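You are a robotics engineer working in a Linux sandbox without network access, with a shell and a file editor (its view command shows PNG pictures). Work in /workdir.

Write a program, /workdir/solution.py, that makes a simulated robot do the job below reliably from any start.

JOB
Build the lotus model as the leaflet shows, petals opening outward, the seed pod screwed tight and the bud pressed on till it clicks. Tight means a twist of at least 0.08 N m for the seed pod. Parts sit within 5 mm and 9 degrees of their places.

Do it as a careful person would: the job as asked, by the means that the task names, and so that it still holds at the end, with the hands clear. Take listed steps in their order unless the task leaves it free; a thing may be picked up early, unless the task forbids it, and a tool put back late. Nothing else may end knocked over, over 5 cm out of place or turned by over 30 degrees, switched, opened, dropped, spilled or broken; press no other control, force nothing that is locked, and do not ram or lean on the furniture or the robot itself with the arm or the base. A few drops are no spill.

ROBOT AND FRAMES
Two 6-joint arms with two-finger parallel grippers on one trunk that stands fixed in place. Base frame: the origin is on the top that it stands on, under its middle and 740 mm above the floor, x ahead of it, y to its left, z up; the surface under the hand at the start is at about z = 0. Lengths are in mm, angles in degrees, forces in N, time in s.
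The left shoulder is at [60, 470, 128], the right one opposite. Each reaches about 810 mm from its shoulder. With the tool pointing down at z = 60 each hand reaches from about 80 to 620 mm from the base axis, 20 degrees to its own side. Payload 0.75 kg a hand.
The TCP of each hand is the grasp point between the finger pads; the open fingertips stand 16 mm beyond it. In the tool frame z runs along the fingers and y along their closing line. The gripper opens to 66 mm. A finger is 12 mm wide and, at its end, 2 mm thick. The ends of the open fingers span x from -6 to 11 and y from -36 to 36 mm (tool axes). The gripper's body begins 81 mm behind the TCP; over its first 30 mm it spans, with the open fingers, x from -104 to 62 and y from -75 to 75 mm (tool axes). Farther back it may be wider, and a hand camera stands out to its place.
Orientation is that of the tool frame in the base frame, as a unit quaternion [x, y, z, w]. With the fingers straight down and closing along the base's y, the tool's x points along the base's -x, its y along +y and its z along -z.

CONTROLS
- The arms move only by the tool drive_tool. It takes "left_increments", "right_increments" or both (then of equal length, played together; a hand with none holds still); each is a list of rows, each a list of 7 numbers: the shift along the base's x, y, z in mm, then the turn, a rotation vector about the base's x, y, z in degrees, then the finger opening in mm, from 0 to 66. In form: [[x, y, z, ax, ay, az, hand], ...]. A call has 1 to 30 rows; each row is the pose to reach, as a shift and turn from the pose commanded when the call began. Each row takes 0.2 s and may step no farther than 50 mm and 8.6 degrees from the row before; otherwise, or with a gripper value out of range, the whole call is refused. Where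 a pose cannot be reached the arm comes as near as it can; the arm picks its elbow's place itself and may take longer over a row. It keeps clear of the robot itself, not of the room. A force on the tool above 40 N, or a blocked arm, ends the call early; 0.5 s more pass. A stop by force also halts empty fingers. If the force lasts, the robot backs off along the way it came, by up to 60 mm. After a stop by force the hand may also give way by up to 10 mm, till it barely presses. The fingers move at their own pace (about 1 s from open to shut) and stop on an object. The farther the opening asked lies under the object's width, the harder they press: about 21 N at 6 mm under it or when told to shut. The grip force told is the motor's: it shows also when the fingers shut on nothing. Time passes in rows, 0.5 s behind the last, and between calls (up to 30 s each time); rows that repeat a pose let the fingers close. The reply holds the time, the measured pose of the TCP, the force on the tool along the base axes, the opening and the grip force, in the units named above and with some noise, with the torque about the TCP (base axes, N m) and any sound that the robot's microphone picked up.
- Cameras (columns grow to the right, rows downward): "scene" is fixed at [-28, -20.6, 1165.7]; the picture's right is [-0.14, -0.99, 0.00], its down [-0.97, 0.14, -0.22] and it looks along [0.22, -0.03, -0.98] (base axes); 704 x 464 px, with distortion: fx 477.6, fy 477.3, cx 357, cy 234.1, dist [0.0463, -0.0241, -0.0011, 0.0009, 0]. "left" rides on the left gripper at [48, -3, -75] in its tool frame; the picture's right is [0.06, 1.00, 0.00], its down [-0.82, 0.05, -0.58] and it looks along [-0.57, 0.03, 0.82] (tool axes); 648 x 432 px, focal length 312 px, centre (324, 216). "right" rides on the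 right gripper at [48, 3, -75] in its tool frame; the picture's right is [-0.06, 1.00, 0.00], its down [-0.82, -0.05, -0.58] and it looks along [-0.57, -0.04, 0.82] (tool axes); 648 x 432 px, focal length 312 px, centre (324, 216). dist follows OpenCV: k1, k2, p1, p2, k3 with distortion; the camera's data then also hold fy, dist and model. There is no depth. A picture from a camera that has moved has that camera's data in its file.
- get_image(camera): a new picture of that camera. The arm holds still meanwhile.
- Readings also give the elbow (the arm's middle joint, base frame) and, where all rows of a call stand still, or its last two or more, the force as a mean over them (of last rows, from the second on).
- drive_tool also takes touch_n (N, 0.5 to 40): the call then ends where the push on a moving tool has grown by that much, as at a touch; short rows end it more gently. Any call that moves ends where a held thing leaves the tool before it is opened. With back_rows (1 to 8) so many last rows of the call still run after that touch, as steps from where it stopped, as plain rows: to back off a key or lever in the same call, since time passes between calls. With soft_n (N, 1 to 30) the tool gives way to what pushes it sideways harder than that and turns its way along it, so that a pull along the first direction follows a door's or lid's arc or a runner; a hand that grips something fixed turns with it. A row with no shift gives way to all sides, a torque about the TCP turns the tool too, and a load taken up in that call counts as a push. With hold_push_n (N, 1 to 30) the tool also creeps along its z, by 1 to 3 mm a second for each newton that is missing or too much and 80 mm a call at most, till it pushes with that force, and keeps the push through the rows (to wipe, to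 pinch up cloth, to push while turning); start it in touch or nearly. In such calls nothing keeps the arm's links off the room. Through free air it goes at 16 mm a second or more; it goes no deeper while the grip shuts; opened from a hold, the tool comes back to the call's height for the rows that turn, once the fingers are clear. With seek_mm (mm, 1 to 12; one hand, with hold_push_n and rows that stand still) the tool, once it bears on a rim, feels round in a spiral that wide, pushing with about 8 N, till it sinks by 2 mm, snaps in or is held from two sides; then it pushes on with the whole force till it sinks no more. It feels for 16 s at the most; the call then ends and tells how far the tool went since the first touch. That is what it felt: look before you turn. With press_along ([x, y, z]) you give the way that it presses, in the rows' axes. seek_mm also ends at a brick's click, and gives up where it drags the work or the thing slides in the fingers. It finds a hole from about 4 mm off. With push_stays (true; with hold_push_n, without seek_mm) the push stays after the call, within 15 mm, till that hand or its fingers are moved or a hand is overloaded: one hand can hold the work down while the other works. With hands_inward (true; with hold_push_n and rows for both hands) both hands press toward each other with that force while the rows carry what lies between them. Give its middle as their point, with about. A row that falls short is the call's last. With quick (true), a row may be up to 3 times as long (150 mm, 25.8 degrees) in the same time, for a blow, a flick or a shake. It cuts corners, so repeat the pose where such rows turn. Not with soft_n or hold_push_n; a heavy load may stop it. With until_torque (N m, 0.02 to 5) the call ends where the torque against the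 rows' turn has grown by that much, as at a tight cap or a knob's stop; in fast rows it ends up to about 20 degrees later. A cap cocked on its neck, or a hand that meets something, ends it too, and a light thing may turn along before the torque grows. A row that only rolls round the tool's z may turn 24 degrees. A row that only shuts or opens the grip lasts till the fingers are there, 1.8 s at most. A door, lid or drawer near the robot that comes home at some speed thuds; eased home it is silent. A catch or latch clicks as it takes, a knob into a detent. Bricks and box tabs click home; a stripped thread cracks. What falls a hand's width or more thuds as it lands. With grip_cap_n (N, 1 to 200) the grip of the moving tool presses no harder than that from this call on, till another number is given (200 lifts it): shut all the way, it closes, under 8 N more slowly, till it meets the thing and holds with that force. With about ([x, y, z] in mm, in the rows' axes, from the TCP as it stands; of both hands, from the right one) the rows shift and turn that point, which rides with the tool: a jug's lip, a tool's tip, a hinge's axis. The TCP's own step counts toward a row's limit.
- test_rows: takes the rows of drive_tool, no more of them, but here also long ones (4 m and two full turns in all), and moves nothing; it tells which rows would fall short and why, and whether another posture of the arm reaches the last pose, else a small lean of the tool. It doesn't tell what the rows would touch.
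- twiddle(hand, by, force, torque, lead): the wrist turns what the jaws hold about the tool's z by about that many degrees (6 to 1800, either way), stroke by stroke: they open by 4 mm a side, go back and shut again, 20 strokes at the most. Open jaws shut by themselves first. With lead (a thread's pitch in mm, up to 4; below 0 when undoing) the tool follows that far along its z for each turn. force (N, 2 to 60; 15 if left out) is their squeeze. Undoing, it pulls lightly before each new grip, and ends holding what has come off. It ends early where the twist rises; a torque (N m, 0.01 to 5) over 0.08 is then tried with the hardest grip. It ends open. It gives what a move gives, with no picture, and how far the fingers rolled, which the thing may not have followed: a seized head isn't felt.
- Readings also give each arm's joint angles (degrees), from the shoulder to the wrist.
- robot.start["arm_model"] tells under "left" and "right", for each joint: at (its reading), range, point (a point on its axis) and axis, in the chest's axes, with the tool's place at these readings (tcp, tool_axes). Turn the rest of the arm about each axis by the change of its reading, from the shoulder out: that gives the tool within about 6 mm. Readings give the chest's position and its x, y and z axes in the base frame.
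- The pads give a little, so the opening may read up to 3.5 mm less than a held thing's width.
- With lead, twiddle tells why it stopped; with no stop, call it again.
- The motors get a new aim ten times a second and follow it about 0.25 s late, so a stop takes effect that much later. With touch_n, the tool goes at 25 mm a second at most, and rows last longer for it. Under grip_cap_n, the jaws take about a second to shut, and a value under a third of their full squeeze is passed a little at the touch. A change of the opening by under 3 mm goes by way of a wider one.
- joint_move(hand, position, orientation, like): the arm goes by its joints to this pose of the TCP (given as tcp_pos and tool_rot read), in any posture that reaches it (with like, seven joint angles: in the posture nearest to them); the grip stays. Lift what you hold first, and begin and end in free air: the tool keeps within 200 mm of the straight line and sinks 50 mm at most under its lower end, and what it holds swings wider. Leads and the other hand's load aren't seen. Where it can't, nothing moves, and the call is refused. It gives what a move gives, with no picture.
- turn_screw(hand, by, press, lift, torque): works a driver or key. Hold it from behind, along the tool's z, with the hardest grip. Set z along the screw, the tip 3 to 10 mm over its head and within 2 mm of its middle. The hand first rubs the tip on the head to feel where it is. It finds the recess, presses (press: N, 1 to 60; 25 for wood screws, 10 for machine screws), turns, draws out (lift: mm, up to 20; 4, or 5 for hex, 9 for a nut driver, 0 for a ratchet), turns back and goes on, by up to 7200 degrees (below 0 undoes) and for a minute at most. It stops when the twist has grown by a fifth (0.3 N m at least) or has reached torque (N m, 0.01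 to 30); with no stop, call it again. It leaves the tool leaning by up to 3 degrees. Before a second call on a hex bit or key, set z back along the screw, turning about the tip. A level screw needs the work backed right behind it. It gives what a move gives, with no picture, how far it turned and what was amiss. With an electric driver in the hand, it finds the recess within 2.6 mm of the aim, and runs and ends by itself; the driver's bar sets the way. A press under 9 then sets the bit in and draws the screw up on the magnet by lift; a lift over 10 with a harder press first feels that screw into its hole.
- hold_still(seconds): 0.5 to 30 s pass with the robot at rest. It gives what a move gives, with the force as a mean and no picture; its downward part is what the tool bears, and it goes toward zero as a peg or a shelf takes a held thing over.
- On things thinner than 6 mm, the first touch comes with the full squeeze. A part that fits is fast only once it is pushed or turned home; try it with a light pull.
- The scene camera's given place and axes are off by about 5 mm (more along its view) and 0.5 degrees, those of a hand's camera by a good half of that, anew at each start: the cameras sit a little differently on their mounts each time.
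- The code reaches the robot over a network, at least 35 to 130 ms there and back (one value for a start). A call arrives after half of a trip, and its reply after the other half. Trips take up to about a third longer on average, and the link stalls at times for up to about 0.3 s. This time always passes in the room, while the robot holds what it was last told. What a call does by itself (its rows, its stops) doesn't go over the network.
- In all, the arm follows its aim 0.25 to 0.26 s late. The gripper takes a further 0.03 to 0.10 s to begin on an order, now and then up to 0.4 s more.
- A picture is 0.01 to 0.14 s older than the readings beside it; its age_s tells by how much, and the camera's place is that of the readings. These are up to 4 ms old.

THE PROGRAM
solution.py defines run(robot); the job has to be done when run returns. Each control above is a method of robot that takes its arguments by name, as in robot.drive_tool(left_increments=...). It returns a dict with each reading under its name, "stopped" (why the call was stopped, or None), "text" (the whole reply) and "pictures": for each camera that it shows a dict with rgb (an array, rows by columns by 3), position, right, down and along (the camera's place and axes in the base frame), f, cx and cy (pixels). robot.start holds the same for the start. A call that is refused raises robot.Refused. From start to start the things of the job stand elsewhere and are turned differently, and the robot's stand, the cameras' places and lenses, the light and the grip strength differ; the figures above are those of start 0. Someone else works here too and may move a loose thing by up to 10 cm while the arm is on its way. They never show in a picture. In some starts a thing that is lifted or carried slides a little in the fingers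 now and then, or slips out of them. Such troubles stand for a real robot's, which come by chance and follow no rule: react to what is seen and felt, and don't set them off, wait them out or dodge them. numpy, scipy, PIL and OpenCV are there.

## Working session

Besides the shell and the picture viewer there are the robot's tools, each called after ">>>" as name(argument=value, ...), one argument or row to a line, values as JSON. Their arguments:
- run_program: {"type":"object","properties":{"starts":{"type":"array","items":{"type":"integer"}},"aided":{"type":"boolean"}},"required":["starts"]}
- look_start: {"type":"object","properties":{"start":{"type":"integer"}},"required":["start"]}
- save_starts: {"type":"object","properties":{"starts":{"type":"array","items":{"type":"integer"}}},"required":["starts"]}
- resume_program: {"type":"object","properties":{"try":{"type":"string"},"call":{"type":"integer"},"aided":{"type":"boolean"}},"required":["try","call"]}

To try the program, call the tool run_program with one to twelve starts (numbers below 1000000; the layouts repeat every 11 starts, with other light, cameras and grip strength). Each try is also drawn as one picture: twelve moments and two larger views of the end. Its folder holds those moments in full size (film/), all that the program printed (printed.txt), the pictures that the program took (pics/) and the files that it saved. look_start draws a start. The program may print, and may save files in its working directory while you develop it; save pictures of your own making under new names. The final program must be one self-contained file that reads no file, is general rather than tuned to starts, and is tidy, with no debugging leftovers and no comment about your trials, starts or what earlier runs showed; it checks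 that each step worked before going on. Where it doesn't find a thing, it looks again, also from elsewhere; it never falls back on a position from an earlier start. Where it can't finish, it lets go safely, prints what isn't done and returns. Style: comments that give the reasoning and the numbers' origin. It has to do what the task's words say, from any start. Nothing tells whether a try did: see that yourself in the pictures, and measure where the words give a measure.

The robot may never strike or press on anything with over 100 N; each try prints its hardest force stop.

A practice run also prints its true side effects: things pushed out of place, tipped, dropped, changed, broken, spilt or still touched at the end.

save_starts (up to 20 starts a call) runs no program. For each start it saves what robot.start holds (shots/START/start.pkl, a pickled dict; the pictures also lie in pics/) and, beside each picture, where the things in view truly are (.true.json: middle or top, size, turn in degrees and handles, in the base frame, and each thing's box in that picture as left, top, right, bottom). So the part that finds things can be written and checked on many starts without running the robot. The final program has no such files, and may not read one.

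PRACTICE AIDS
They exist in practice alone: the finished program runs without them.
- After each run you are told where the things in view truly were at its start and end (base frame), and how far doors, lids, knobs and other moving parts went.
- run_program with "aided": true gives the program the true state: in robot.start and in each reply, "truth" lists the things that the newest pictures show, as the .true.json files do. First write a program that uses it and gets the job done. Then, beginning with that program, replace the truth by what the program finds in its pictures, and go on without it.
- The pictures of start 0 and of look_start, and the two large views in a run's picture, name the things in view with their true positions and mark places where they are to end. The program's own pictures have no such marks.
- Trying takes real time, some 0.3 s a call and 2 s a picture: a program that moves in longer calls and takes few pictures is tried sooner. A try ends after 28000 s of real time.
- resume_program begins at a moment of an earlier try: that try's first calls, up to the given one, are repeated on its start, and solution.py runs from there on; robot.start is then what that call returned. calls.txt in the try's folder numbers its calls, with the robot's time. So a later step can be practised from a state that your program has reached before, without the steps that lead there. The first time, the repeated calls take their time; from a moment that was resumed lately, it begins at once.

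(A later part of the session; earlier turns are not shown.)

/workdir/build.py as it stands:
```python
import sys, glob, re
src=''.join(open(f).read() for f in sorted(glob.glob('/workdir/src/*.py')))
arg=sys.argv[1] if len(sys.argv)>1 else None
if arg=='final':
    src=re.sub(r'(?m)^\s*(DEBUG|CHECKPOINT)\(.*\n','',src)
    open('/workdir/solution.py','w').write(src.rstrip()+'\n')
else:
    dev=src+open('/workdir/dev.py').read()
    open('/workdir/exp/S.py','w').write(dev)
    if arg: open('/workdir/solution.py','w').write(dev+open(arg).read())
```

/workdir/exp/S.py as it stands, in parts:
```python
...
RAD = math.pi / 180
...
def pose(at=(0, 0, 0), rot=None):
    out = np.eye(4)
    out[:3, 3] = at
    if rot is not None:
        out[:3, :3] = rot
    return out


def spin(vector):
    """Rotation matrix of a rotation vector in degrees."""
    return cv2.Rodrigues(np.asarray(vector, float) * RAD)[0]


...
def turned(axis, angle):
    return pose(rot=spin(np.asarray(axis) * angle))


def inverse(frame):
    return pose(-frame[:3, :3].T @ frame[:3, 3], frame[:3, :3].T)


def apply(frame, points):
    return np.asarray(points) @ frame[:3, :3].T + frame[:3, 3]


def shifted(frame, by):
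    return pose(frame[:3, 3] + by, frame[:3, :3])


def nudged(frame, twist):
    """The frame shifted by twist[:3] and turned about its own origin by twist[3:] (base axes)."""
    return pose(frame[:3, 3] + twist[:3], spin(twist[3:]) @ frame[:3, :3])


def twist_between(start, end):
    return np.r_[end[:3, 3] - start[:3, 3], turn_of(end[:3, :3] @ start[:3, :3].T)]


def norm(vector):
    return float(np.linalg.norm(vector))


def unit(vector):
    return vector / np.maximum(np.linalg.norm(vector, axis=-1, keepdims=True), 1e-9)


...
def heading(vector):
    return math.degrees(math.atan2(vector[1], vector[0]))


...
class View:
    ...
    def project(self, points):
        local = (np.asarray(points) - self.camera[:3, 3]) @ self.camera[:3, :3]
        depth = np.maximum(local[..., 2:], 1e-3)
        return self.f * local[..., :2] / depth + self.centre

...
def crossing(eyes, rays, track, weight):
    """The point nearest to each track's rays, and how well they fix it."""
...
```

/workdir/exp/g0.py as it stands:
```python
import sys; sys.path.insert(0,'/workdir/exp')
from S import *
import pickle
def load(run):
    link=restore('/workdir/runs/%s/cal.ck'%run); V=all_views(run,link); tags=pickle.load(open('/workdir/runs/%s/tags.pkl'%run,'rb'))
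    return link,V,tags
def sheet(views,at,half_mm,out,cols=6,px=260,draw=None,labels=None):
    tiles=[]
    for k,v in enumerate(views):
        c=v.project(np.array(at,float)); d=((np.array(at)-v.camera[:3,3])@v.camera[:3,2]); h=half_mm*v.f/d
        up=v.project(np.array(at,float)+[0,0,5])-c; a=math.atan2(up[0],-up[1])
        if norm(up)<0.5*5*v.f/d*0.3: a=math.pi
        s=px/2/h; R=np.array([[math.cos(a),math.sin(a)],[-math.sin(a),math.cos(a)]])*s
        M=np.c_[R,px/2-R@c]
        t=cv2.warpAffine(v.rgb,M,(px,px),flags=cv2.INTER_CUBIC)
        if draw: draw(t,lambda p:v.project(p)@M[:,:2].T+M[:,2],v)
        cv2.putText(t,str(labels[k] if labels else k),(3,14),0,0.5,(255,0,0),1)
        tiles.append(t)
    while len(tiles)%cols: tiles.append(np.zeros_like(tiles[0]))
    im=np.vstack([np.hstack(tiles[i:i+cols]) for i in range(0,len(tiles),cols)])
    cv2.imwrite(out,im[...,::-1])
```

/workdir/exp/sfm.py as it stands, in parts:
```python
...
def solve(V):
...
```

View /workdir/v/a.png

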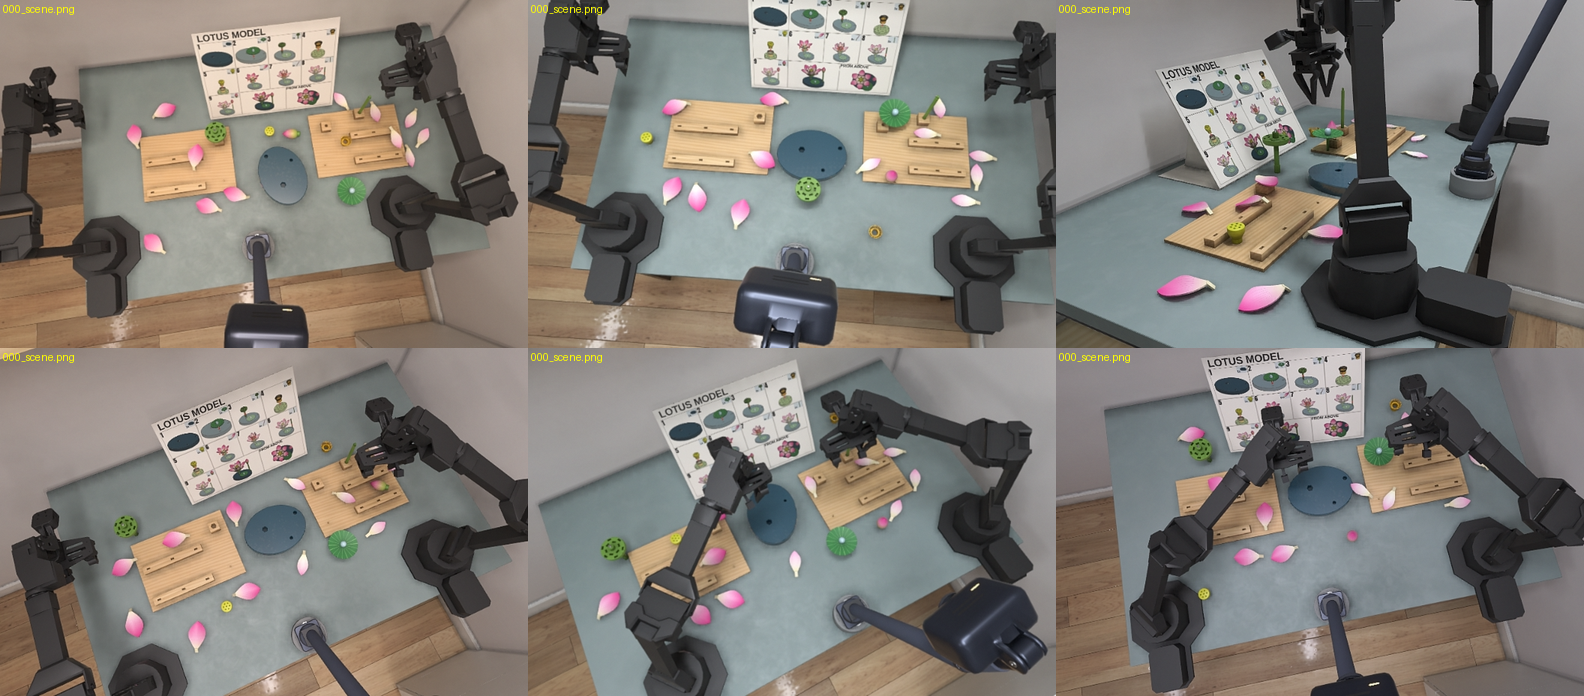

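View /workdir/v/b.png

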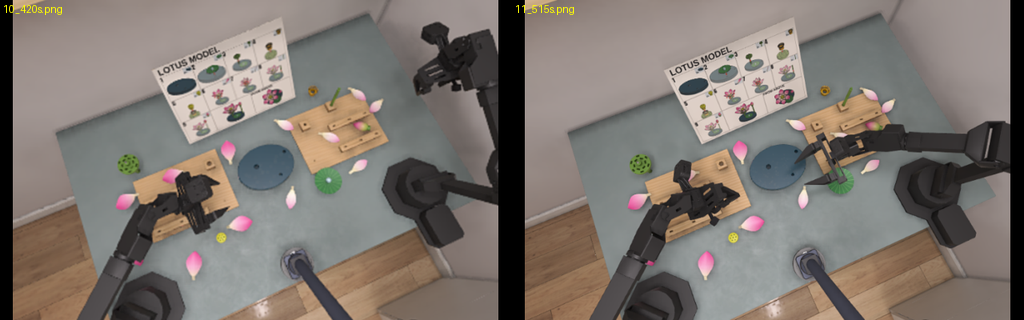

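```bash
cd /workdir
cat > src/40_shape.py <<'E'


# ---------------------------------------------------------------- shapes and their outlines

def lathe(profile, sides=32, at=(0, 0), squash=1.0):
    """Rings of a turned piece, from its (radius, height) profile, bottom first."""
    radius, height = np.array(profile, float).T
    around = np.arange(sides) * 2 * math.pi / sides
    return np.stack([at[0] + np.outer(radius, np.cos(around)), at[1] + squash * np.outer(radius, np.sin(around)),
                     np.outer(height, np.ones(sides))], -1)


def prism(levels):
    """Rings of a piece whose cuts are rectangles, given as (z, x from, x to, y from, y to), bottom first."""
    rings = np.array([[(x1, y0, z), (x1, y1, z), (x0, y1, z), (x0, y0, z)] for z, x0, x1, y0, y1 in levels], float)
    return capped(rings)


def capped(rings):
    return np.concatenate([rings[:1] * 0 + rings[0].mean(0), rings, rings[-1:] * 0 + rings[-1].mean(0)])


class Shape:
    """A part's surface as stacks of rings, with the outlines of its holes as marks."""

    def __init__(self, pieces, marks=()):
        self.pieces, self.marks = pieces, [np.asarray(mark, float) for mark in marks]
        corners, ends, sides, first = [], [], [], 0
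        for rings in pieces:
            after = np.roll(rings, -1, 1)
            corners.append(np.stack([rings[:-1], after[:-1], after[1:], rings[1:]], 2).reshape(-1, 4, 3))
            face = first + np.arange(len(corners[-1])).reshape(len(rings) - 1, -1)
            first += face.size
            ends += [np.stack([rings[1:-1], after[1:-1]], 2), np.stack([rings[:-1], rings[1:]], 2)]
            sides += [np.stack([face[:-1], face[1:]], 2), np.stack([np.roll(face, 1, 1), face], 2)]
        self.corners = np.concatenate(corners)
        self.middles = self.corners.mean(1)
        self.normals = unit(np.cross(self.corners[:, 2] - self.corners[:, 0], self.corners[:, 3] - self.corners[:, 1]))
        self.ends = np.concatenate([part.reshape(-1, 2, 3) for part in ends])
        self.sides = np.concatenate([part.reshape(-1, 2) for part in sides])
        self.bisectors = unit(self.normals[self.sides].sum(1))
        self.sharp = np.einsum("ni,ni->n", *self.normals[self.sides.T]) < 0.5
        self.centre = (self.corners.min((0, 1)) + self.corners.max((0, 1))) / 2
        self.radius = np.linalg.norm(self.corners - self.centre, axis=2).max()

    def facing(self, eye):
        return np.einsum("ni,ni->n", self.normals, eye - self.middles) > 0

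    def hides(self, eye, points):
        """Which of the points lie behind this shape, seen from the eye (all in the shape's frame)."""
        quads = self.corners[self.facing(eye)] - eye
        rays, hidden = (points - eye).astype(np.float32), np.zeros(len(points), bool)
        for a, b, c in ((quads[:, 0], quads[:, 1], quads[:, 2]), (quads[:, 0], quads[:, 2], quads[:, 3])):
            walls = np.stack([np.cross(b, a), np.cross(c, b), np.cross(a, c)]).astype(np.float32)
            volume = np.einsum("ni,ni->n", walls[0], c)
            share = rays @ walls.transpose(0, 2, 1)
            hidden |= ((share.min(0) >= 0) & (share.sum(0) > volume) & (volume > 1e-3)).any(1)
        return hidden

    def outline(self, eye, spacing):
        """Points on the lines that show from the eye, each with the direction that leads off the part.

        Their kind is 0 for the contour, 1 for a sharp edge within it and 2 for the rim of a hole.
        """
        front = self.facing(eye)[self.sides]
        chosen = (front[:, 0] != front[:, 1]) | (self.sharp & front[:, 0])
        ends, outward, kind = [self.ends[chosen]], [self.bisectors[chosen]], [front[chosen].all(1).astype(int)]
        for mark in self.marks:
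            if unit(eye - mark[0])[2] > 0.25:
                ends.append(np.stack([mark, np.roll(mark, -1, 0)], 1))
                outward.append(mark.mean(0) - ends[-1].mean(1))
                kind.append(np.full(len(mark), 2))
        ends, outward, kind = np.concatenate(ends), np.concatenate(outward), np.concatenate(kind)
        across = np.cross(ends[:, 1] - ends[:, 0], unit(ends.mean(1) - eye))
        length = np.linalg.norm(across, axis=1)
        along = np.cumsum(length)
        stops = np.arange(spacing / 2, along[-1], spacing)
        edge = np.searchsorted(along, stops)
        share = ((along[edge] - stops) / length[edge])[:, None]
        points = ends[edge, 0] * share + ends[edge, 1] * (1 - share)
        across = unit(across[edge])
        across *= np.sign(np.einsum("ni,ni->n", across, outward[edge]))[:, None]
        shown = ~self.hides(eye, points + 0.35 * across + 1.5 * unit(eye - points))
        return points[shown], across[shown], kind[edge][shown]
E
python3 build.py; cat > exp/meas.py <<'E'
from g0 import *
from scipy.optimize import least_squares
from scipy.ndimage import gaussian_filter1d
def prof(v,px,n,R,step=0.25):
    if not hasattr(v,'lab'): v.lab=cv2.cvtColor(v.rgb.astype(np.float32)/255,cv2.COLOR_RGB2LAB)
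    s=np.arange(-R-1.5,R+1.51,step); t=n[:,::-1]*[1,-1]; acc=0
    for k in (-1,0,1):
        q=(px+k*t)[:,None]+s[None,:,None]*n[:,None]
        acc=acc+cv2.remap(v.lab,q[...,0].astype(np.float32),q[...,1].astype(np.float32),cv2.INTER_CUBIC,borderMode=cv2.BORDER_REPLICATE)/3
    g=gaussian_filter1d(acc,0.6/step,axis=1,order=1)/step
    m=np.linalg.norm(g,axis=2); k=int(1.5/step)
    return s[k:-k],m[:,k:-k]
def edges(v,shape,T,R,spacing=1.5,kinds=(0,1,2),keep=None):
    eye=apply(inverse(T),v.camera[:3,3]); p,a,kind=shape.outline(eye,spacing)
    ok=np.isin(kind,kinds)
    if keep is not None: ok&=keep(p,kind)
    p,a,kind=p[ok],a[ok],kind[ok]
    P=apply(T,p); A=a@T[:3,:3].T; px=v.project(P); d=v.project(P+0.1*A)-px
    tang=v.project(P+0.1*np.cross(A,unit(P-v.camera[:3,3])))-px; n=unit(tang[:,::-1]*[1,-1]); n*=np.sign((n*d).sum(1))[:,None]; sc=(n*d).sum(1)/0.1
    ok=(px>4).all(1)&(px<[644,428]).all(1)
    if ok.sum()<3: return None
    p,a,px,n,sc,kind=p[ok],a[ok],px[ok],n[ok],sc[ok],kind[ok]
    s,m=prof(v,px,n,R); w=m*np.exp(-0.5*(s/(R*0.7))**2)
    pk=np.zeros_like(m,bool); pk[:,1:-1]=(m[:,1:-1]>m[:,:-2])&(m[:,1:-1]>=m[:,2:])
    i=(w*pk).argmax(1); r=np.arange(len(i)); good=(m[r,i]>2.0)&pk[r,i]; i=np.clip(i,1,len(s)-2)
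    off=s[i]+0.25*0.5*(m[r,i-1]-m[r,i+1])/np.minimum(m[r,i-1]-2*m[r,i]+m[r,i+1],-1e-6)
    return p[good],a[good],(off/sc)[good],sc[good],kind[good]
def fit_all(make,x,sig,groups,Rs=(8,6,4,3,2,2,1.5,1.5),extra=None,kinds=(0,1,2),keep=None,verbose=True,vs=0.3):
    """groups: list of [T, views, pose sigma(6), nominal T]; shape params x"""
    x=np.array(x,float); x0=x.copy(); sig=np.array(sig,float)*np.ones(len(x)); T0=[g[0].copy() for g in groups]
    for it,R in enumerate(Rs):
        sh=make(x); allv=np.concatenate([sh.ends.reshape(-1,3)]+sh.marks); 
        D=[]
        for k in range(len(x)):
            y=x.copy(); y[k]+=0.01; s2=make(y); D.append((np.concatenate([s2.ends.reshape(-1,3)]+s2.marks)-allv)/0.01)
        D=np.array(D).reshape(len(x),len(allv),3)
        # dense sample of edges for interpolation of derivative
        ne=len(sh.ends); idx=np.arange(2*ne).reshape(-1,2); o=2*ne; L=[idx]
        for mk in sh.marks: ii=o+np.arange(len(mk)); L.append(np.c_[ii,np.roll(ii,-1)]); o+=len(mk)
        idx=np.vstack(L); ln=np.linalg.norm(allv[idx[:,0]]-allv[idx[:,1]],axis=1); cnt=np.ceil(ln/0.4).astype(int)+1
        e=np.repeat(np.arange(len(idx)),cnt); u=np.concatenate([np.linspace(0,1,c) for c in cnt])[:,None]
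        tree=cKDTree(allv[idx[e,0]]*(1-u)+allv[idx[e,1]]*u)
        nv=sum(len(g[1]) for g in groups); n=len(x)+6*len(groups)+3*nv; H=np.zeros((n,n)); b=np.zeros(n); res=[]; vi=0
        for gi,g in enumerate(groups):
            T=g[0]
            for v in g[1]:
                c=len(x)+6*len(groups)+3*vi; vi+=1
                if not hasattr(v,'dt'): v.dt=np.zeros(3)
                H[c:c+3,c:c+3]+=np.eye(3)/vs**2; b[c:c+3]-=v.dt/vs**2
                r=edges(v,sh,shifted(T,v.dt),R,kinds=kinds,keep=keep)
                if r is None or len(r[0])==0: continue
                p,a,off,sc,kind=r; j=tree.query(p)[1]; dp=D[:,idx[e[j],0]]*(1-u[j])+D[:,idx[e[j],1]]*u[j]
                A=a@T[:3,:3].T; J=np.zeros((len(p),n)); J[:,:len(x)]=np.einsum('kni,ni->nk',dp,a)*(it>1)
                J[:,len(x)+6*gi:len(x)+6*gi+6]=np.c_[A,np.cross(p@T[:3,:3].T,A)*RAD]; J[:,c:c+3]=A
                w=sc**2/(1+(off*sc/(R/4))**2)/max(1,R/2)**2; H+=J.T@(J*w[:,None]); b+=J.T@(w*off); res.append(off*sc)
            s=1/np.array(g[2],float)**2; c=len(x)+6*gi; H[c:c+6,c:c+6]+=np.diag(s); b[c:c+6]+=s*twist_between(T,T0[gi])
        H[:len(x),:len(x)]+=np.diag(1/sig**2); b[:len(x)]+=(x0-x)/sig**2
        if extra is not None: H[:len(x),:len(x)]+=extra.T@extra; b[:len(x)]-=extra.T@extra@x
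        st=np.linalg.solve(H,b); x+=st[:len(x)]; vi=0
        for gi,g in enumerate(groups):
            g[0]=nudged(g[0],st[len(x)+6*gi:len(x)+6*gi+6])
            for v in g[1]: c=len(x)+6*len(groups)+3*vi; vi+=1; v.dt=v.dt+st[c:c+3]
        res=np.concatenate(res)
    if verbose:
        print('n',len(res),'med px',np.median(abs(res)).round(2),'x',x.round(2).tolist())
        for g in groups: print('  at',g[0][:3,3],'z',g[0][:3,2].round(3),'yaw',round(heading(g[0][:3,0]),1),'view sd',np.std([v.dt for v in g[1]],0))
    return x
def overlay(shape,T,spacing=1.0):
    def draw(t,proj,v):
        T2=shifted(T,getattr(v,'dt',0)); p,a,k=shape.outline(apply(inverse(T2),v.camera[:3,3]),spacing)
        for q,kk in zip(proj(apply(T2,p)),k):
            if 0<=q[0]<t.shape[1]-1 and 0<=q[1]<t.shape[0]-1: t[int(q[1]+.5),int(q[0]+.5)]=[(255,0,0),(0,0,255),(0,255,255)][kk]
    return draw
_c={}
def views(run,name):
    if run not in _c: _c[run]=load(run)
    link,V,tags=_c[run]; return [V[n] for n in tags if tags[n]==name]
def up(at,yaw=0): return pose(at,spin(Z*yaw))
def rect(r,ang,a,b,z): return apply(turned(Z,ang),[(r-a/2,-b/2,z),(r+a/2,-b/2,z),(r+a/2,b/2,z),(r-a/2,b/2,z)])
E
cat > exp/m1.py <<'E'
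from meas import *
def stem(x):
    hexr,hexh,sr,hb,hr,ht,pr,pt,tr,tt,ro,ri,a,b,c1,c2,hexyaw=x
    foot=apply(turned(Z,hexyaw),lathe([(0,0),(hexr,0),(hexr,hexh),(0,hexh)],6))
    body=lathe([(sr,hexh),(sr,hb),(hr-c2,hb),(hr,hb+c2),(hr,ht-c1),(hr-c1,ht),(pr,ht),(pr,pt-1),(pr-1,pt),(tr,pt),(tr,tt-0.8),(tr-0.8,tt),(0,tt)],48)
    return Shape([foot,body],[rect(ro,60*k,a,b,ht) for k in range(6)]+[rect(ri,60*k+30,a,b,ht) for k in range(6)])
x=[8,22,5.5,80,32.5,93,7.5,107,2.8,116,27,17.5,5.5,10,1,2,0]
g=[[up((363,83,12),-90),views('008_start0','stem'),[3,3,.3,2,2,10]],[up((495,368,0),-153),views('008_start6','stem')+views('008_start6','stemlow'),[3,3,.3,2,2,10]]]
x=fit_all(stem,x,[1]*16+[10],g,Rs=(6,6,5,4,3,3,2,2,1.5,1.5))
sheet(g[1][1][2::3],apply(g[1][0],(0,0,75)),70,'../v/a.png',cols=4,px=390,draw=overlay(stem(x),g[1][0]))
E
cd exp; time python3 m1.py
```

```text
n 9829 med px 0.39 x [7.88, 21.92, 6.24, 79.47, 32.9, 93.35, 7.86, 107.51, 2.78, 115.34, 26.9, 18.06, 7.2, 10.62, 0.74, 3.58, -0.63]
  at [361.51  81.54  12.2 ] z [-0.  0.  1.] yaw -89.8 view sd [0.14 0.2  0.11]
  at [497.66 370.99  -0.02] z [-0.02 -0.02  1.  ] yaw -151.3 view sd [0.24 0.24 0.17]
real	0m7.335s
user	0m11.363s
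sys	0m0.487s
```

View /workdir/v/a.png

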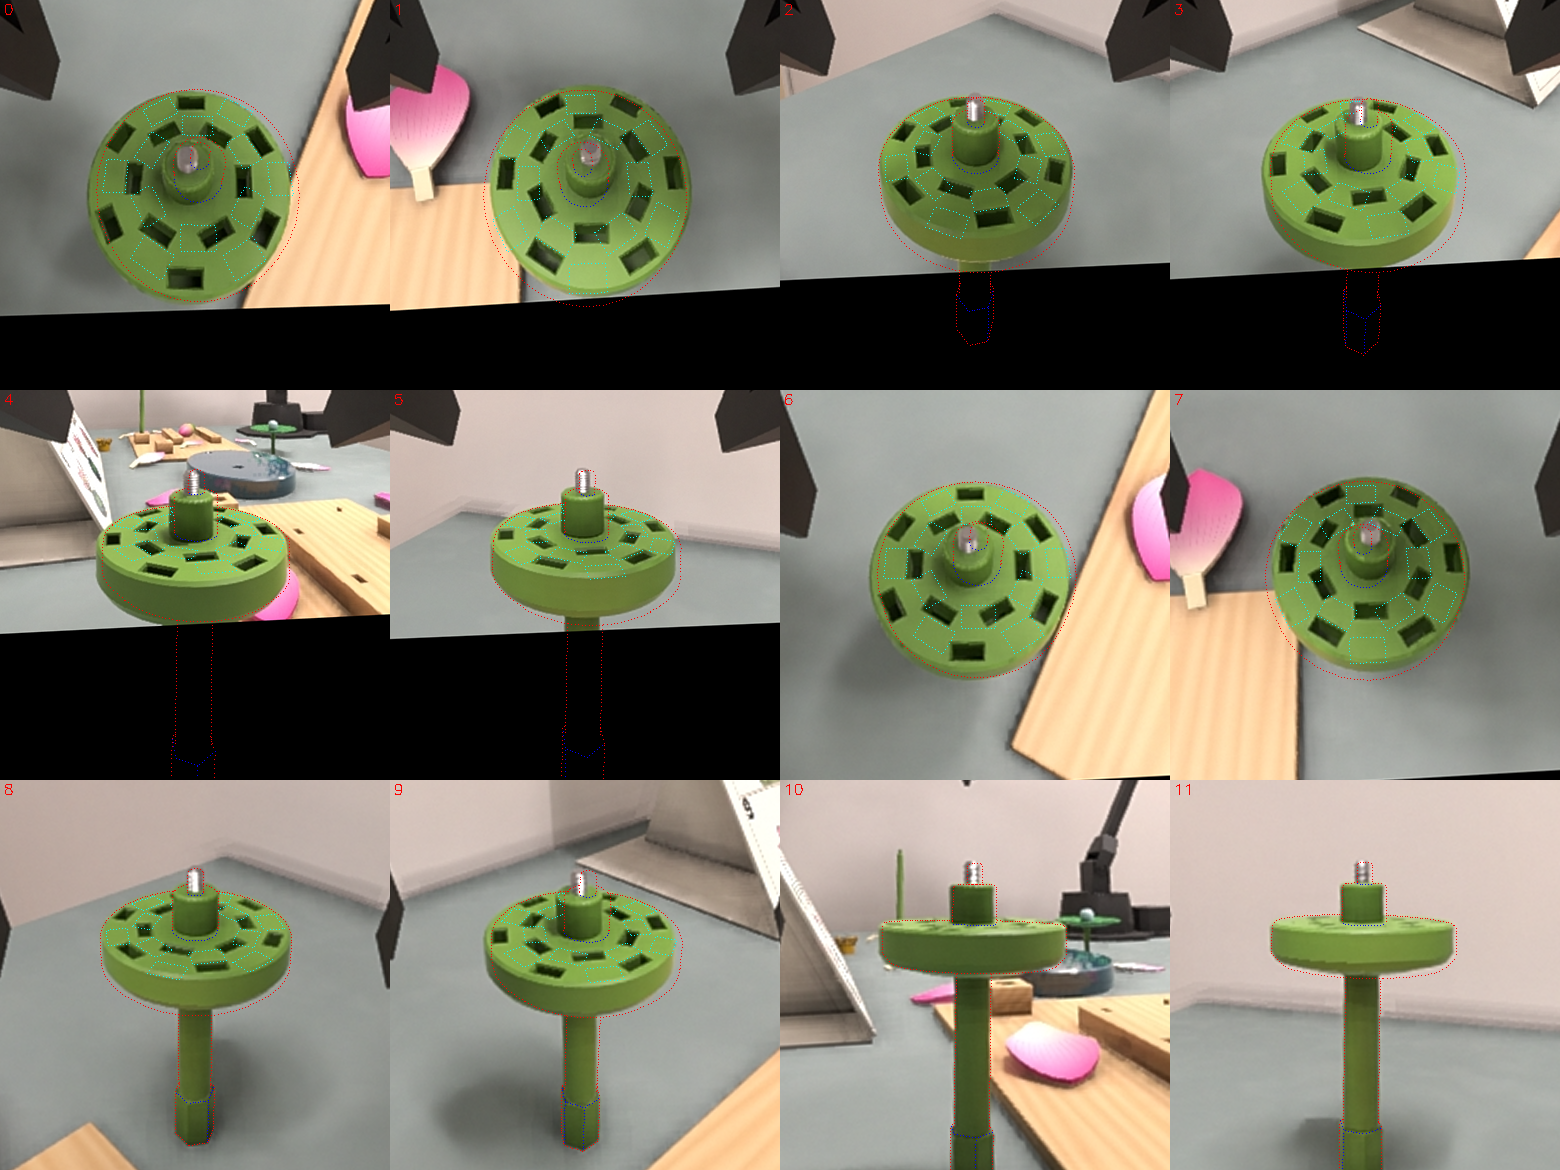

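```bash
cd /workdir/exp && export OMP_NUM_THREADS=1 OPENBLAS_NUM_THREADS=1 && sed -i 's/rect(ro,60\*k,a/rect(ro,60*k+30,a/; s/rect(ri,60\*k+30,a/rect(ri,60*k,a/; s/^x=\[8,22.*/x=[7.8,22,6,79.5,32.5,93,7.8,107.5,2.8,116,27,18,5.5,10,1,3,0]/' m1.py && sed -i 's/^sheet.*/sheet(g[1][1][2::5],apply(g[1][0],(0,0,75)),55,"..\/v\/a.png",cols=4,px=390,draw=overlay(stem(x),g[1][0]))/' m1.py && python3 m1.py
cat > m2.py <<'E'
from meas import *
out=[]
def show(g,sh,z,h,k): sheet(g[1][k],apply(g[0],(0,0,z)),h,'../v/t.png',cols=4,px=390,draw=overlay(sh,g[0])); out.append(cv2.imread('../v/t.png')[:390])
def pod(x):
    r0,h0,r1,h1,h2,c=x
    return Shape([lathe([(0,0),(r0,0),(r0,h0),(r1,h1),(r1,h2-c),(r1-c,h2),(0,h2)],48)])
x=[10,9,16,24,33,1]
g=[[up((378,-82,0)),views('008_start0','pod'),[9,9,.5,1,1,10]],[up((323,444,0)),views('008_start2','pod'),[9,9,.5,1,1,10]]]
# coarse position by yellow blob
def blob(vs,test,z):
    P=[]
    for v in vs:
        m=test(v.rgb.astype(float)).astype(np.uint8); n,l,st,c=cv2.connectedComponentsWithStats(m); k=1+st[1:,4].argmax(); P.append((v.camera[:3,3],v.rays(c[k])))
    return crossing(np.array([p[0] for p in P]),np.array([p[1] for p in P]),np.zeros(len(P),int),np.ones(len(P)))[0][0]
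yel=lambda i:(i[...,0]>1.9*i[...,2])&(i[...,1]>1.9*i[...,2])&(i[...,1]<1.1*i[...,0])&(i[...,1]>0.8*i[...,0])&(i[...,0]>50)
for q in g: c=blob(q[1][:7],yel,0); print(c); q[0][:2,3]=c[:2]
x=fit_all(pod,x,2,g,Rs=(12,10,8,6,5,4,3,2,2,1.5,1.5)); show(g[0],pod(x),18,26,np.s_[1::4])
def ring(x):
    r0,h0,ri,rt,ht,hs,rs=x
    return Shape([lathe([(ri,0),(r0,0),(r0,hs),(rt,ht),(rt-2,ht),(r0-0.5,h0),(ri,h0),(ri,0)],48)])
x=[12.3,15,8.3,18,24,12,12]
g=[[up((98,-210,0)),views('008_start2','ring'),[3,3,.5,1,1,10]],[up((522,-313,0)),views('008_start6','ring'),[3,3,.5,1,1,10]]]
x=fit_all(ring,x,2,g,Rs=(8,6,5,4,3,2,2,1.5,1.5)); show(g[0],ring(x),12,24,np.s_[1::3])
def leaf(x):
    r,h0,R,h1,t,h2,rb,h3,h4,h5=x
    return Shape([lathe([(0,0),(r,0),(r,h0),(R,h1-t),(R,h1),(rb,h2),(rb,h3),(rb*0.87,h4),(rb*0.5,h5-0.13*(h5-h3)),(0,h5)],48)])
x=[4,42,44.5,50,2,46,8.5,58,62,66]
g=[[up((140,-310,0)),views('008_start0','leaf'),[9,9,.5,1,1,10]],[up((196,-200,0)),views('008_start6','leaf'),[9,9,.5,1,1,10]]]
grn=lambda i:(i[...,1]>1.3*i[...,2])&(i[...,1]>1.3*i[...,0])
for q in g: c=blob(q[1][:7],grn,0); print(c); q[0][:2,3]=c[:2]
x=fit_all(leaf,x,2,g,Rs=(12,10,8,6,5,4,3,2,2,1.5,1.5)); show(g[1],leaf(x),35,50,np.s_[4::4])
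def stalk(x):
    r,h,rp,hp,c=x
    return Shape([lathe([(0,0),(r,0),(r,h),(rp,h),(rp,hp-c),(rp-c,hp),(0,hp)],32)])
x=[5,135,3,143,1]
g=[[up((391,-395,12)),views('008_start0','stalk'),[3,3,.01,2,2,10]]]
x=fit_all(stalk,x,2,g,Rs=(8,6,5,4,3,2,2,1.5,1.5),keep=lambda p,k:p[:,2]>25); show(g[0],stalk(x),130,20,np.s_[4::5])
cv2.imwrite('../v/b.png',np.vstack(out))
E
python3 m2.py
```

```text
n 16256 med px 0.22 x [7.86, 21.77, 6.23, 79.58, 32.88, 93.61, 7.87, 107.68, 2.74, 115.49, 27.53, 17.82, 5.44, 10.45, 0.94, 3.63, 0.49]
  at [361.47  81.59  12.15] z [-0.  0.  1.] yaw -89.8 view sd [0.15 0.21 0.12]
  at [497.05 370.38   0.02] z [ 0. -0.  1.] yaw -152.7 view sd [0.53 0.5  0.2 ]
[368.32 -89.61  24.39]
[323.41 451.35  25.74]
n 2509 med px 0.16 x [9.65, 7.99, 15.83, 20.77, 31.7, 1.1]
  at [368.38 -89.49  -0.09] z [-0.  0.  1.] yaw 0.8 view sd [0.16 0.11 0.1 ]
  at [323.51 451.15   1.39] z [-0.01 -0.    1.  ] yaw -2.2 view sd [0.17 0.17 0.15]
n 1391 med px 0.61 x [12.13, 14.34, 8.47, 17.75, 23.69, 12.33, 12.0]
  at [  99.34 -209.84    0.36] z [-0.01  0.01  1.  ] yaw -1.9 view sd [0.1  0.17 0.2 ]
  at [ 523.31 -312.82    0.07] z [ 0. -0.  1.] yaw -0.6 view sd [0.1  0.02 0.05]
[ 130.   -317.74   35.87]
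[ 202.98 -203.02   27.31]
n 6716 med px 0.18 x [3.77, 42.0, 44.37, 50.89, 0.08, 46.48, 8.66, 58.09, 61.63, 66.17]
  at [ 130.44 -316.63   -0.12] z [-0.01  0.01  1.  ] yaw -0.1 view sd [0.22 0.17 0.17]
  at [ 202.73 -202.62    0.43] z [-0. -0.  1.] yaw -1.0 view sd [0.35 0.28 0.39]
n 1860 med px 0.14 x [4.87, 134.85, 2.93, 142.81, 0.99]
  at [ 392.08 -397.07   12.  ] z [-0.  0.  1.] yaw -3.3 view sd [0.14 0.09 0.09]
```

View /workdir/v/a.png

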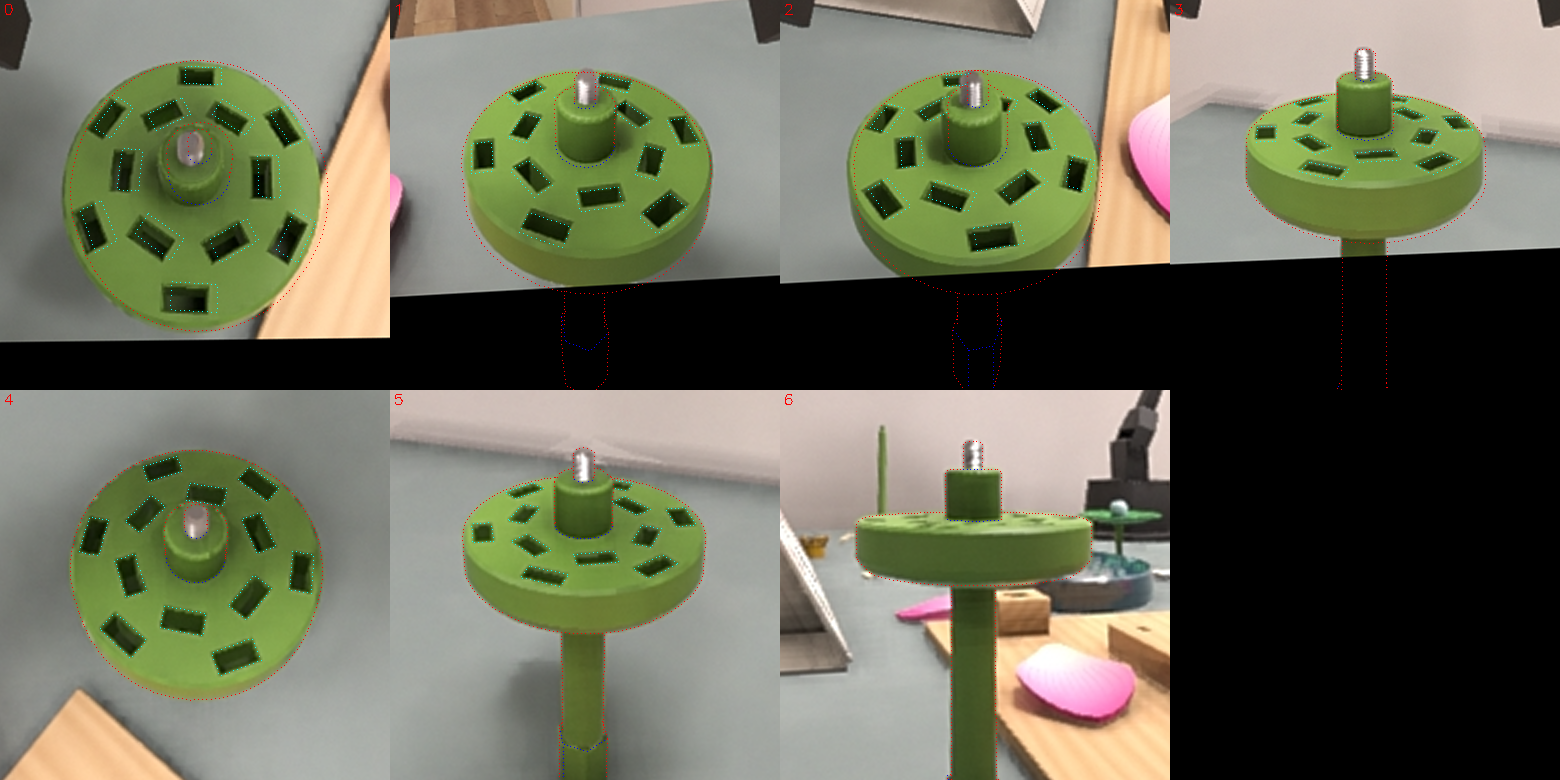

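View /workdir/v/b.png

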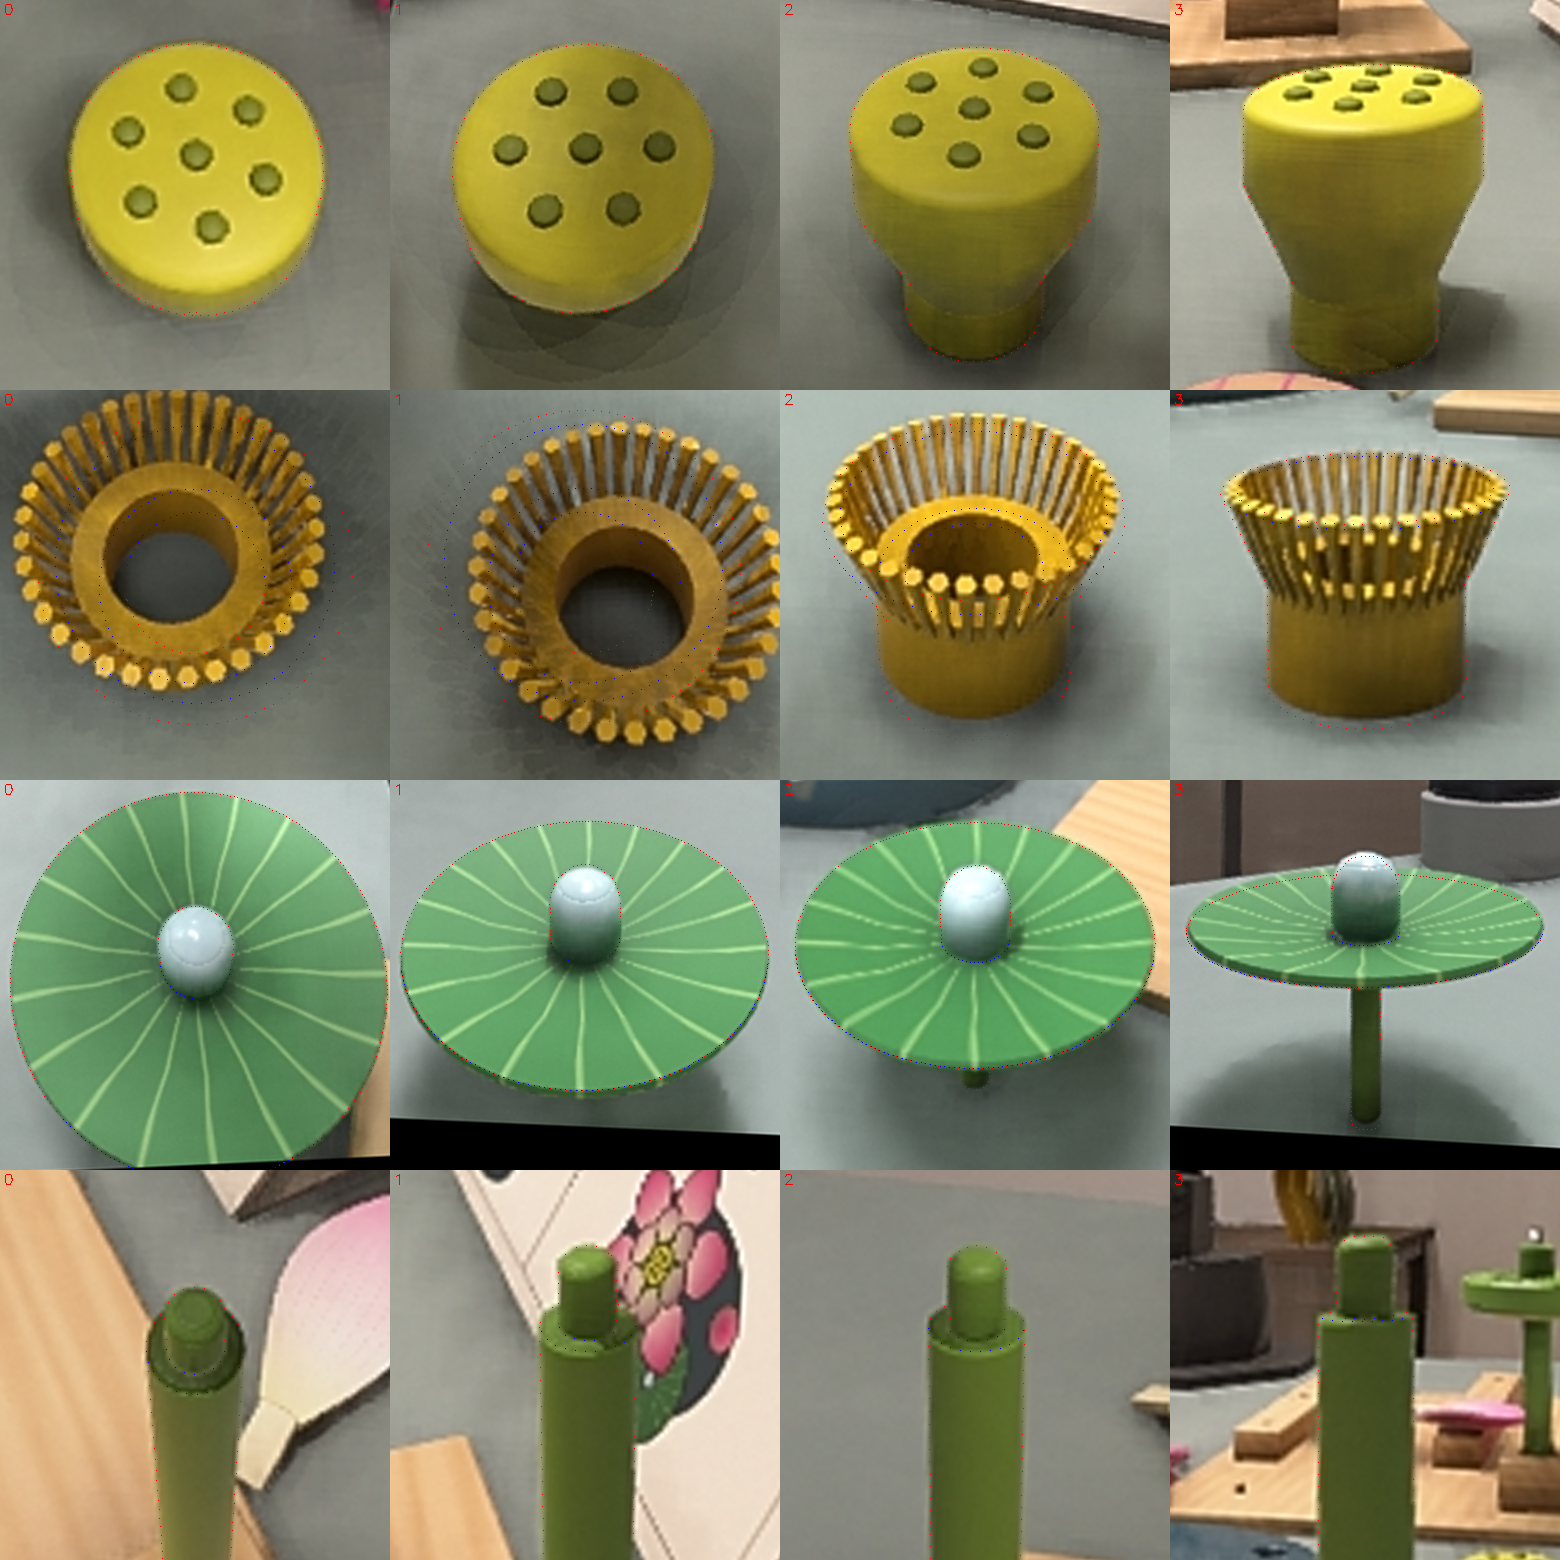

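```bash
cd /workdir/exp && export OMP_NUM_THREADS=1 OPENBLAS_NUM_THREADS=1 && cat > m3.py <<'E'
from meas import *
def stem(x):
    hexr,hexh,sr,hb,hr,ht,pr,pt,tr,tt,ro,ri,a,b,c1,c2,hexyaw=x
    foot=apply(turned(Z,hexyaw),lathe([(0,0),(hexr,0),(hexr,hexh),(0,hexh)],6))
    body=lathe([(sr,hexh),(sr,hb),(hr-c2,hb),(hr,hb+c2),(hr,ht-c1),(hr-c1,ht),(pr,ht),(pr,pt-1),(pr-1,pt),(tr,pt),(tr,tt-0.8),(tr-0.8,tt),(0,tt)],48)
    return Shape([foot,body],[rect(ro,60*k+30,a,b,ht) for k in range(6)]+[rect(ri,60*k,a,b,ht) for k in range(6)])
ST=stem([7.86, 21.77, 6.23, 79.58, 32.88, 93.61, 7.87, 107.68, 2.74, 115.49, 27.53, 17.82, 5.44, 10.45, 0.94, 3.63, 0])
RG=Shape([lathe([(8.4,0),(12.2,0),(12.2,12.3),(17.8,23.7),(15.8,23.7),(11.7,14.3),(8.4,14.3),(8.4,0)],48)])
def each(vs,sh,T,c):
    for v in vs:
        dt=np.zeros(3)
        for R in (16,12,10,8,6,4,3,2,1.5,1.5):
            p,a,off,sc,k=edges(v,sh,shifted(T,dt),R); A=a@T[:3,:3].T; w=sc**2/(1+(off*sc/(R/3))**2)/max(1,R/2)**2
            dt+=np.linalg.solve(A.T@(A*w[:,None])+np.eye(3)/4,A.T@(w*off)-dt/4)
        print(v.joints.round(0),dt,dt@v.camera[:3,:3],np.median(abs(off*sc)).round(2))
each(views('008_start6','stem'),ST,up((497,370.4,0),-152.7),90)
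print()
each(views('008_start2','ring'),RG,up((99.3,-209.8,0)),12)
E
python3 m3.py
```

```text
[-13.  20.  74.  -1.  91. 148.] [0.83 0.34 0.13] [-0.03 -0.6  -0.68] 0.18
[-12.  18.  78.  -4.  86. 100.] [0.9  0.37 0.13] [ 0.72 -0.41 -0.53] 0.17
[-13.  16.  81.  -2.  81.  49.] [0.95 0.39 0.05] [1.02 0.15 0.05] 0.16
[-14.  15.  82.   2.  79.  -3.] [ 0.85  0.33 -0.19] [0.47 0.48 0.65] 0.14
[-16.  16.  80.   6.  82. -54.] [0.47 0.33 0.28] [-0.05  0.62  0.16] 0.19
[ -16.   18.   77.    7.   87. -104.] [0.7  0.38 0.19] [-0.7   0.41  0.1 ] 0.18
[ -15.   20.   74.    4.   91. -153.] [0.97 0.11 0.11] [-0.71 -0.45 -0.52] 0.17
[ -32.   23.   77.   34.   92. -113.] [0.55 0.26 0.09] [-0.5   0.19  0.3 ] 0.16
[-33.   9.  98.  38.  70. -93.] [ 0.64  0.51 -0.09] [-0.15  0.19  0.78] 0.15
[-27.  -3. 113.  33.  48. -62.] [ 0.98  0.58 -0.03] [0.22 0.37 1.06] 0.15
[-14.  -8. 119.   1.  34.  -2.] [ 1.01  0.17 -0.22] [0.36 0.14 0.98] 0.15
[ -1.  -3. 113. -31.  48.  58.] [ 0.98  0.25 -0.22] [0.83 0.03 0.61] 0.14
[  5.   9.  98. -36.  71.  88.] [0.9  0.34 0.17] [ 0.95  0.19 -0.1 ] 0.14
[  4.  23.  76. -32.  92. 108.] [1.   0.08 0.15] [ 0.96  0.09 -0.31] 0.14
[ 12.  33.  75. -49. 102. 117.] [1.19 0.31 0.32] [ 1.09  0.4  -0.53] 0.21
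[ 16.  14. 107. -60.  75. 115.] [1.11 0.31 0.07] [1.14 0.13 0.05] 0.17
[  9.  -5. 131. -77.  44. 108.] [0.86 0.3  0.09] [0.79 0.1  0.45] 0.18
[ -38.   -5.  131.   80.   45. -113.] [0.86 0.49 0.1 ] [0.18 0.06 0.97] 0.17
[ -44.   13.  108.   63.   74. -119.] [ 0.76  0.44 -0.02] [-0.28 -0.08  0.83] 0.16
[ -46.   38.   63.   52.  110. -120.] [0.92 0.59 0.03] [-0.78 -0.05  0.77] 0.17

[ 83.  -8. 129.  -3.  66. 151.] [ 3.11  0.69 -1.35] [ 3.16 -0.63  1.26] 0.62
[ 82.  -7. 133.  -7.  57. 103.] [3.35 1.53 1.21] [2.65 2.73 0.71] 0.66
[ 82.  -8. 134.  -6.  53.  52.] [1.96 0.52 1.86] [-0.48  2.7  -0.18] 0.64
[ 81. -18. 131.   0.  64.  -3.] [4.03 1.19 1.26] [-3.69  2.35  0.26] 0.41
[ 81.  -8. 134.   5.  53. -56.] [ 1.88  0.97 -1.87] [-2.08 -1.51  1.16] 0.68
[  56.    2.  130.   33.   71. -136.] [4.35 1.49 0.29] [-2.27 -1.04 -3.87] 0.45
[  52.   -8.  143.   45.   56. -121.] [ 2.49  2.09 -1.58] [-3.26 -1.57  0.03] 0.67
[111.  -8. 142. -45.  57. 117.] [2.79 1.4  0.41] [0.47 1.45 2.76] 0.49
[107.   2. 131. -35.  70. 132.] [3.37 1.47 0.43] [2.07 1.41 2.72] 0.5
[122.  19. 121. -41.  89. 149.] [2.42 1.71 0.54] [2.14 0.34 2.09] 0.53
[133.   6. 143. -56.  75. 148.] [2.42 0.79 0.4 ] [-0.05  0.27  2.56] 0.5
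[  23.    6.  139.   48.   81. -150.] [4.44 1.4  0.05] [-3.9   0.36 -2.52] 0.38
```

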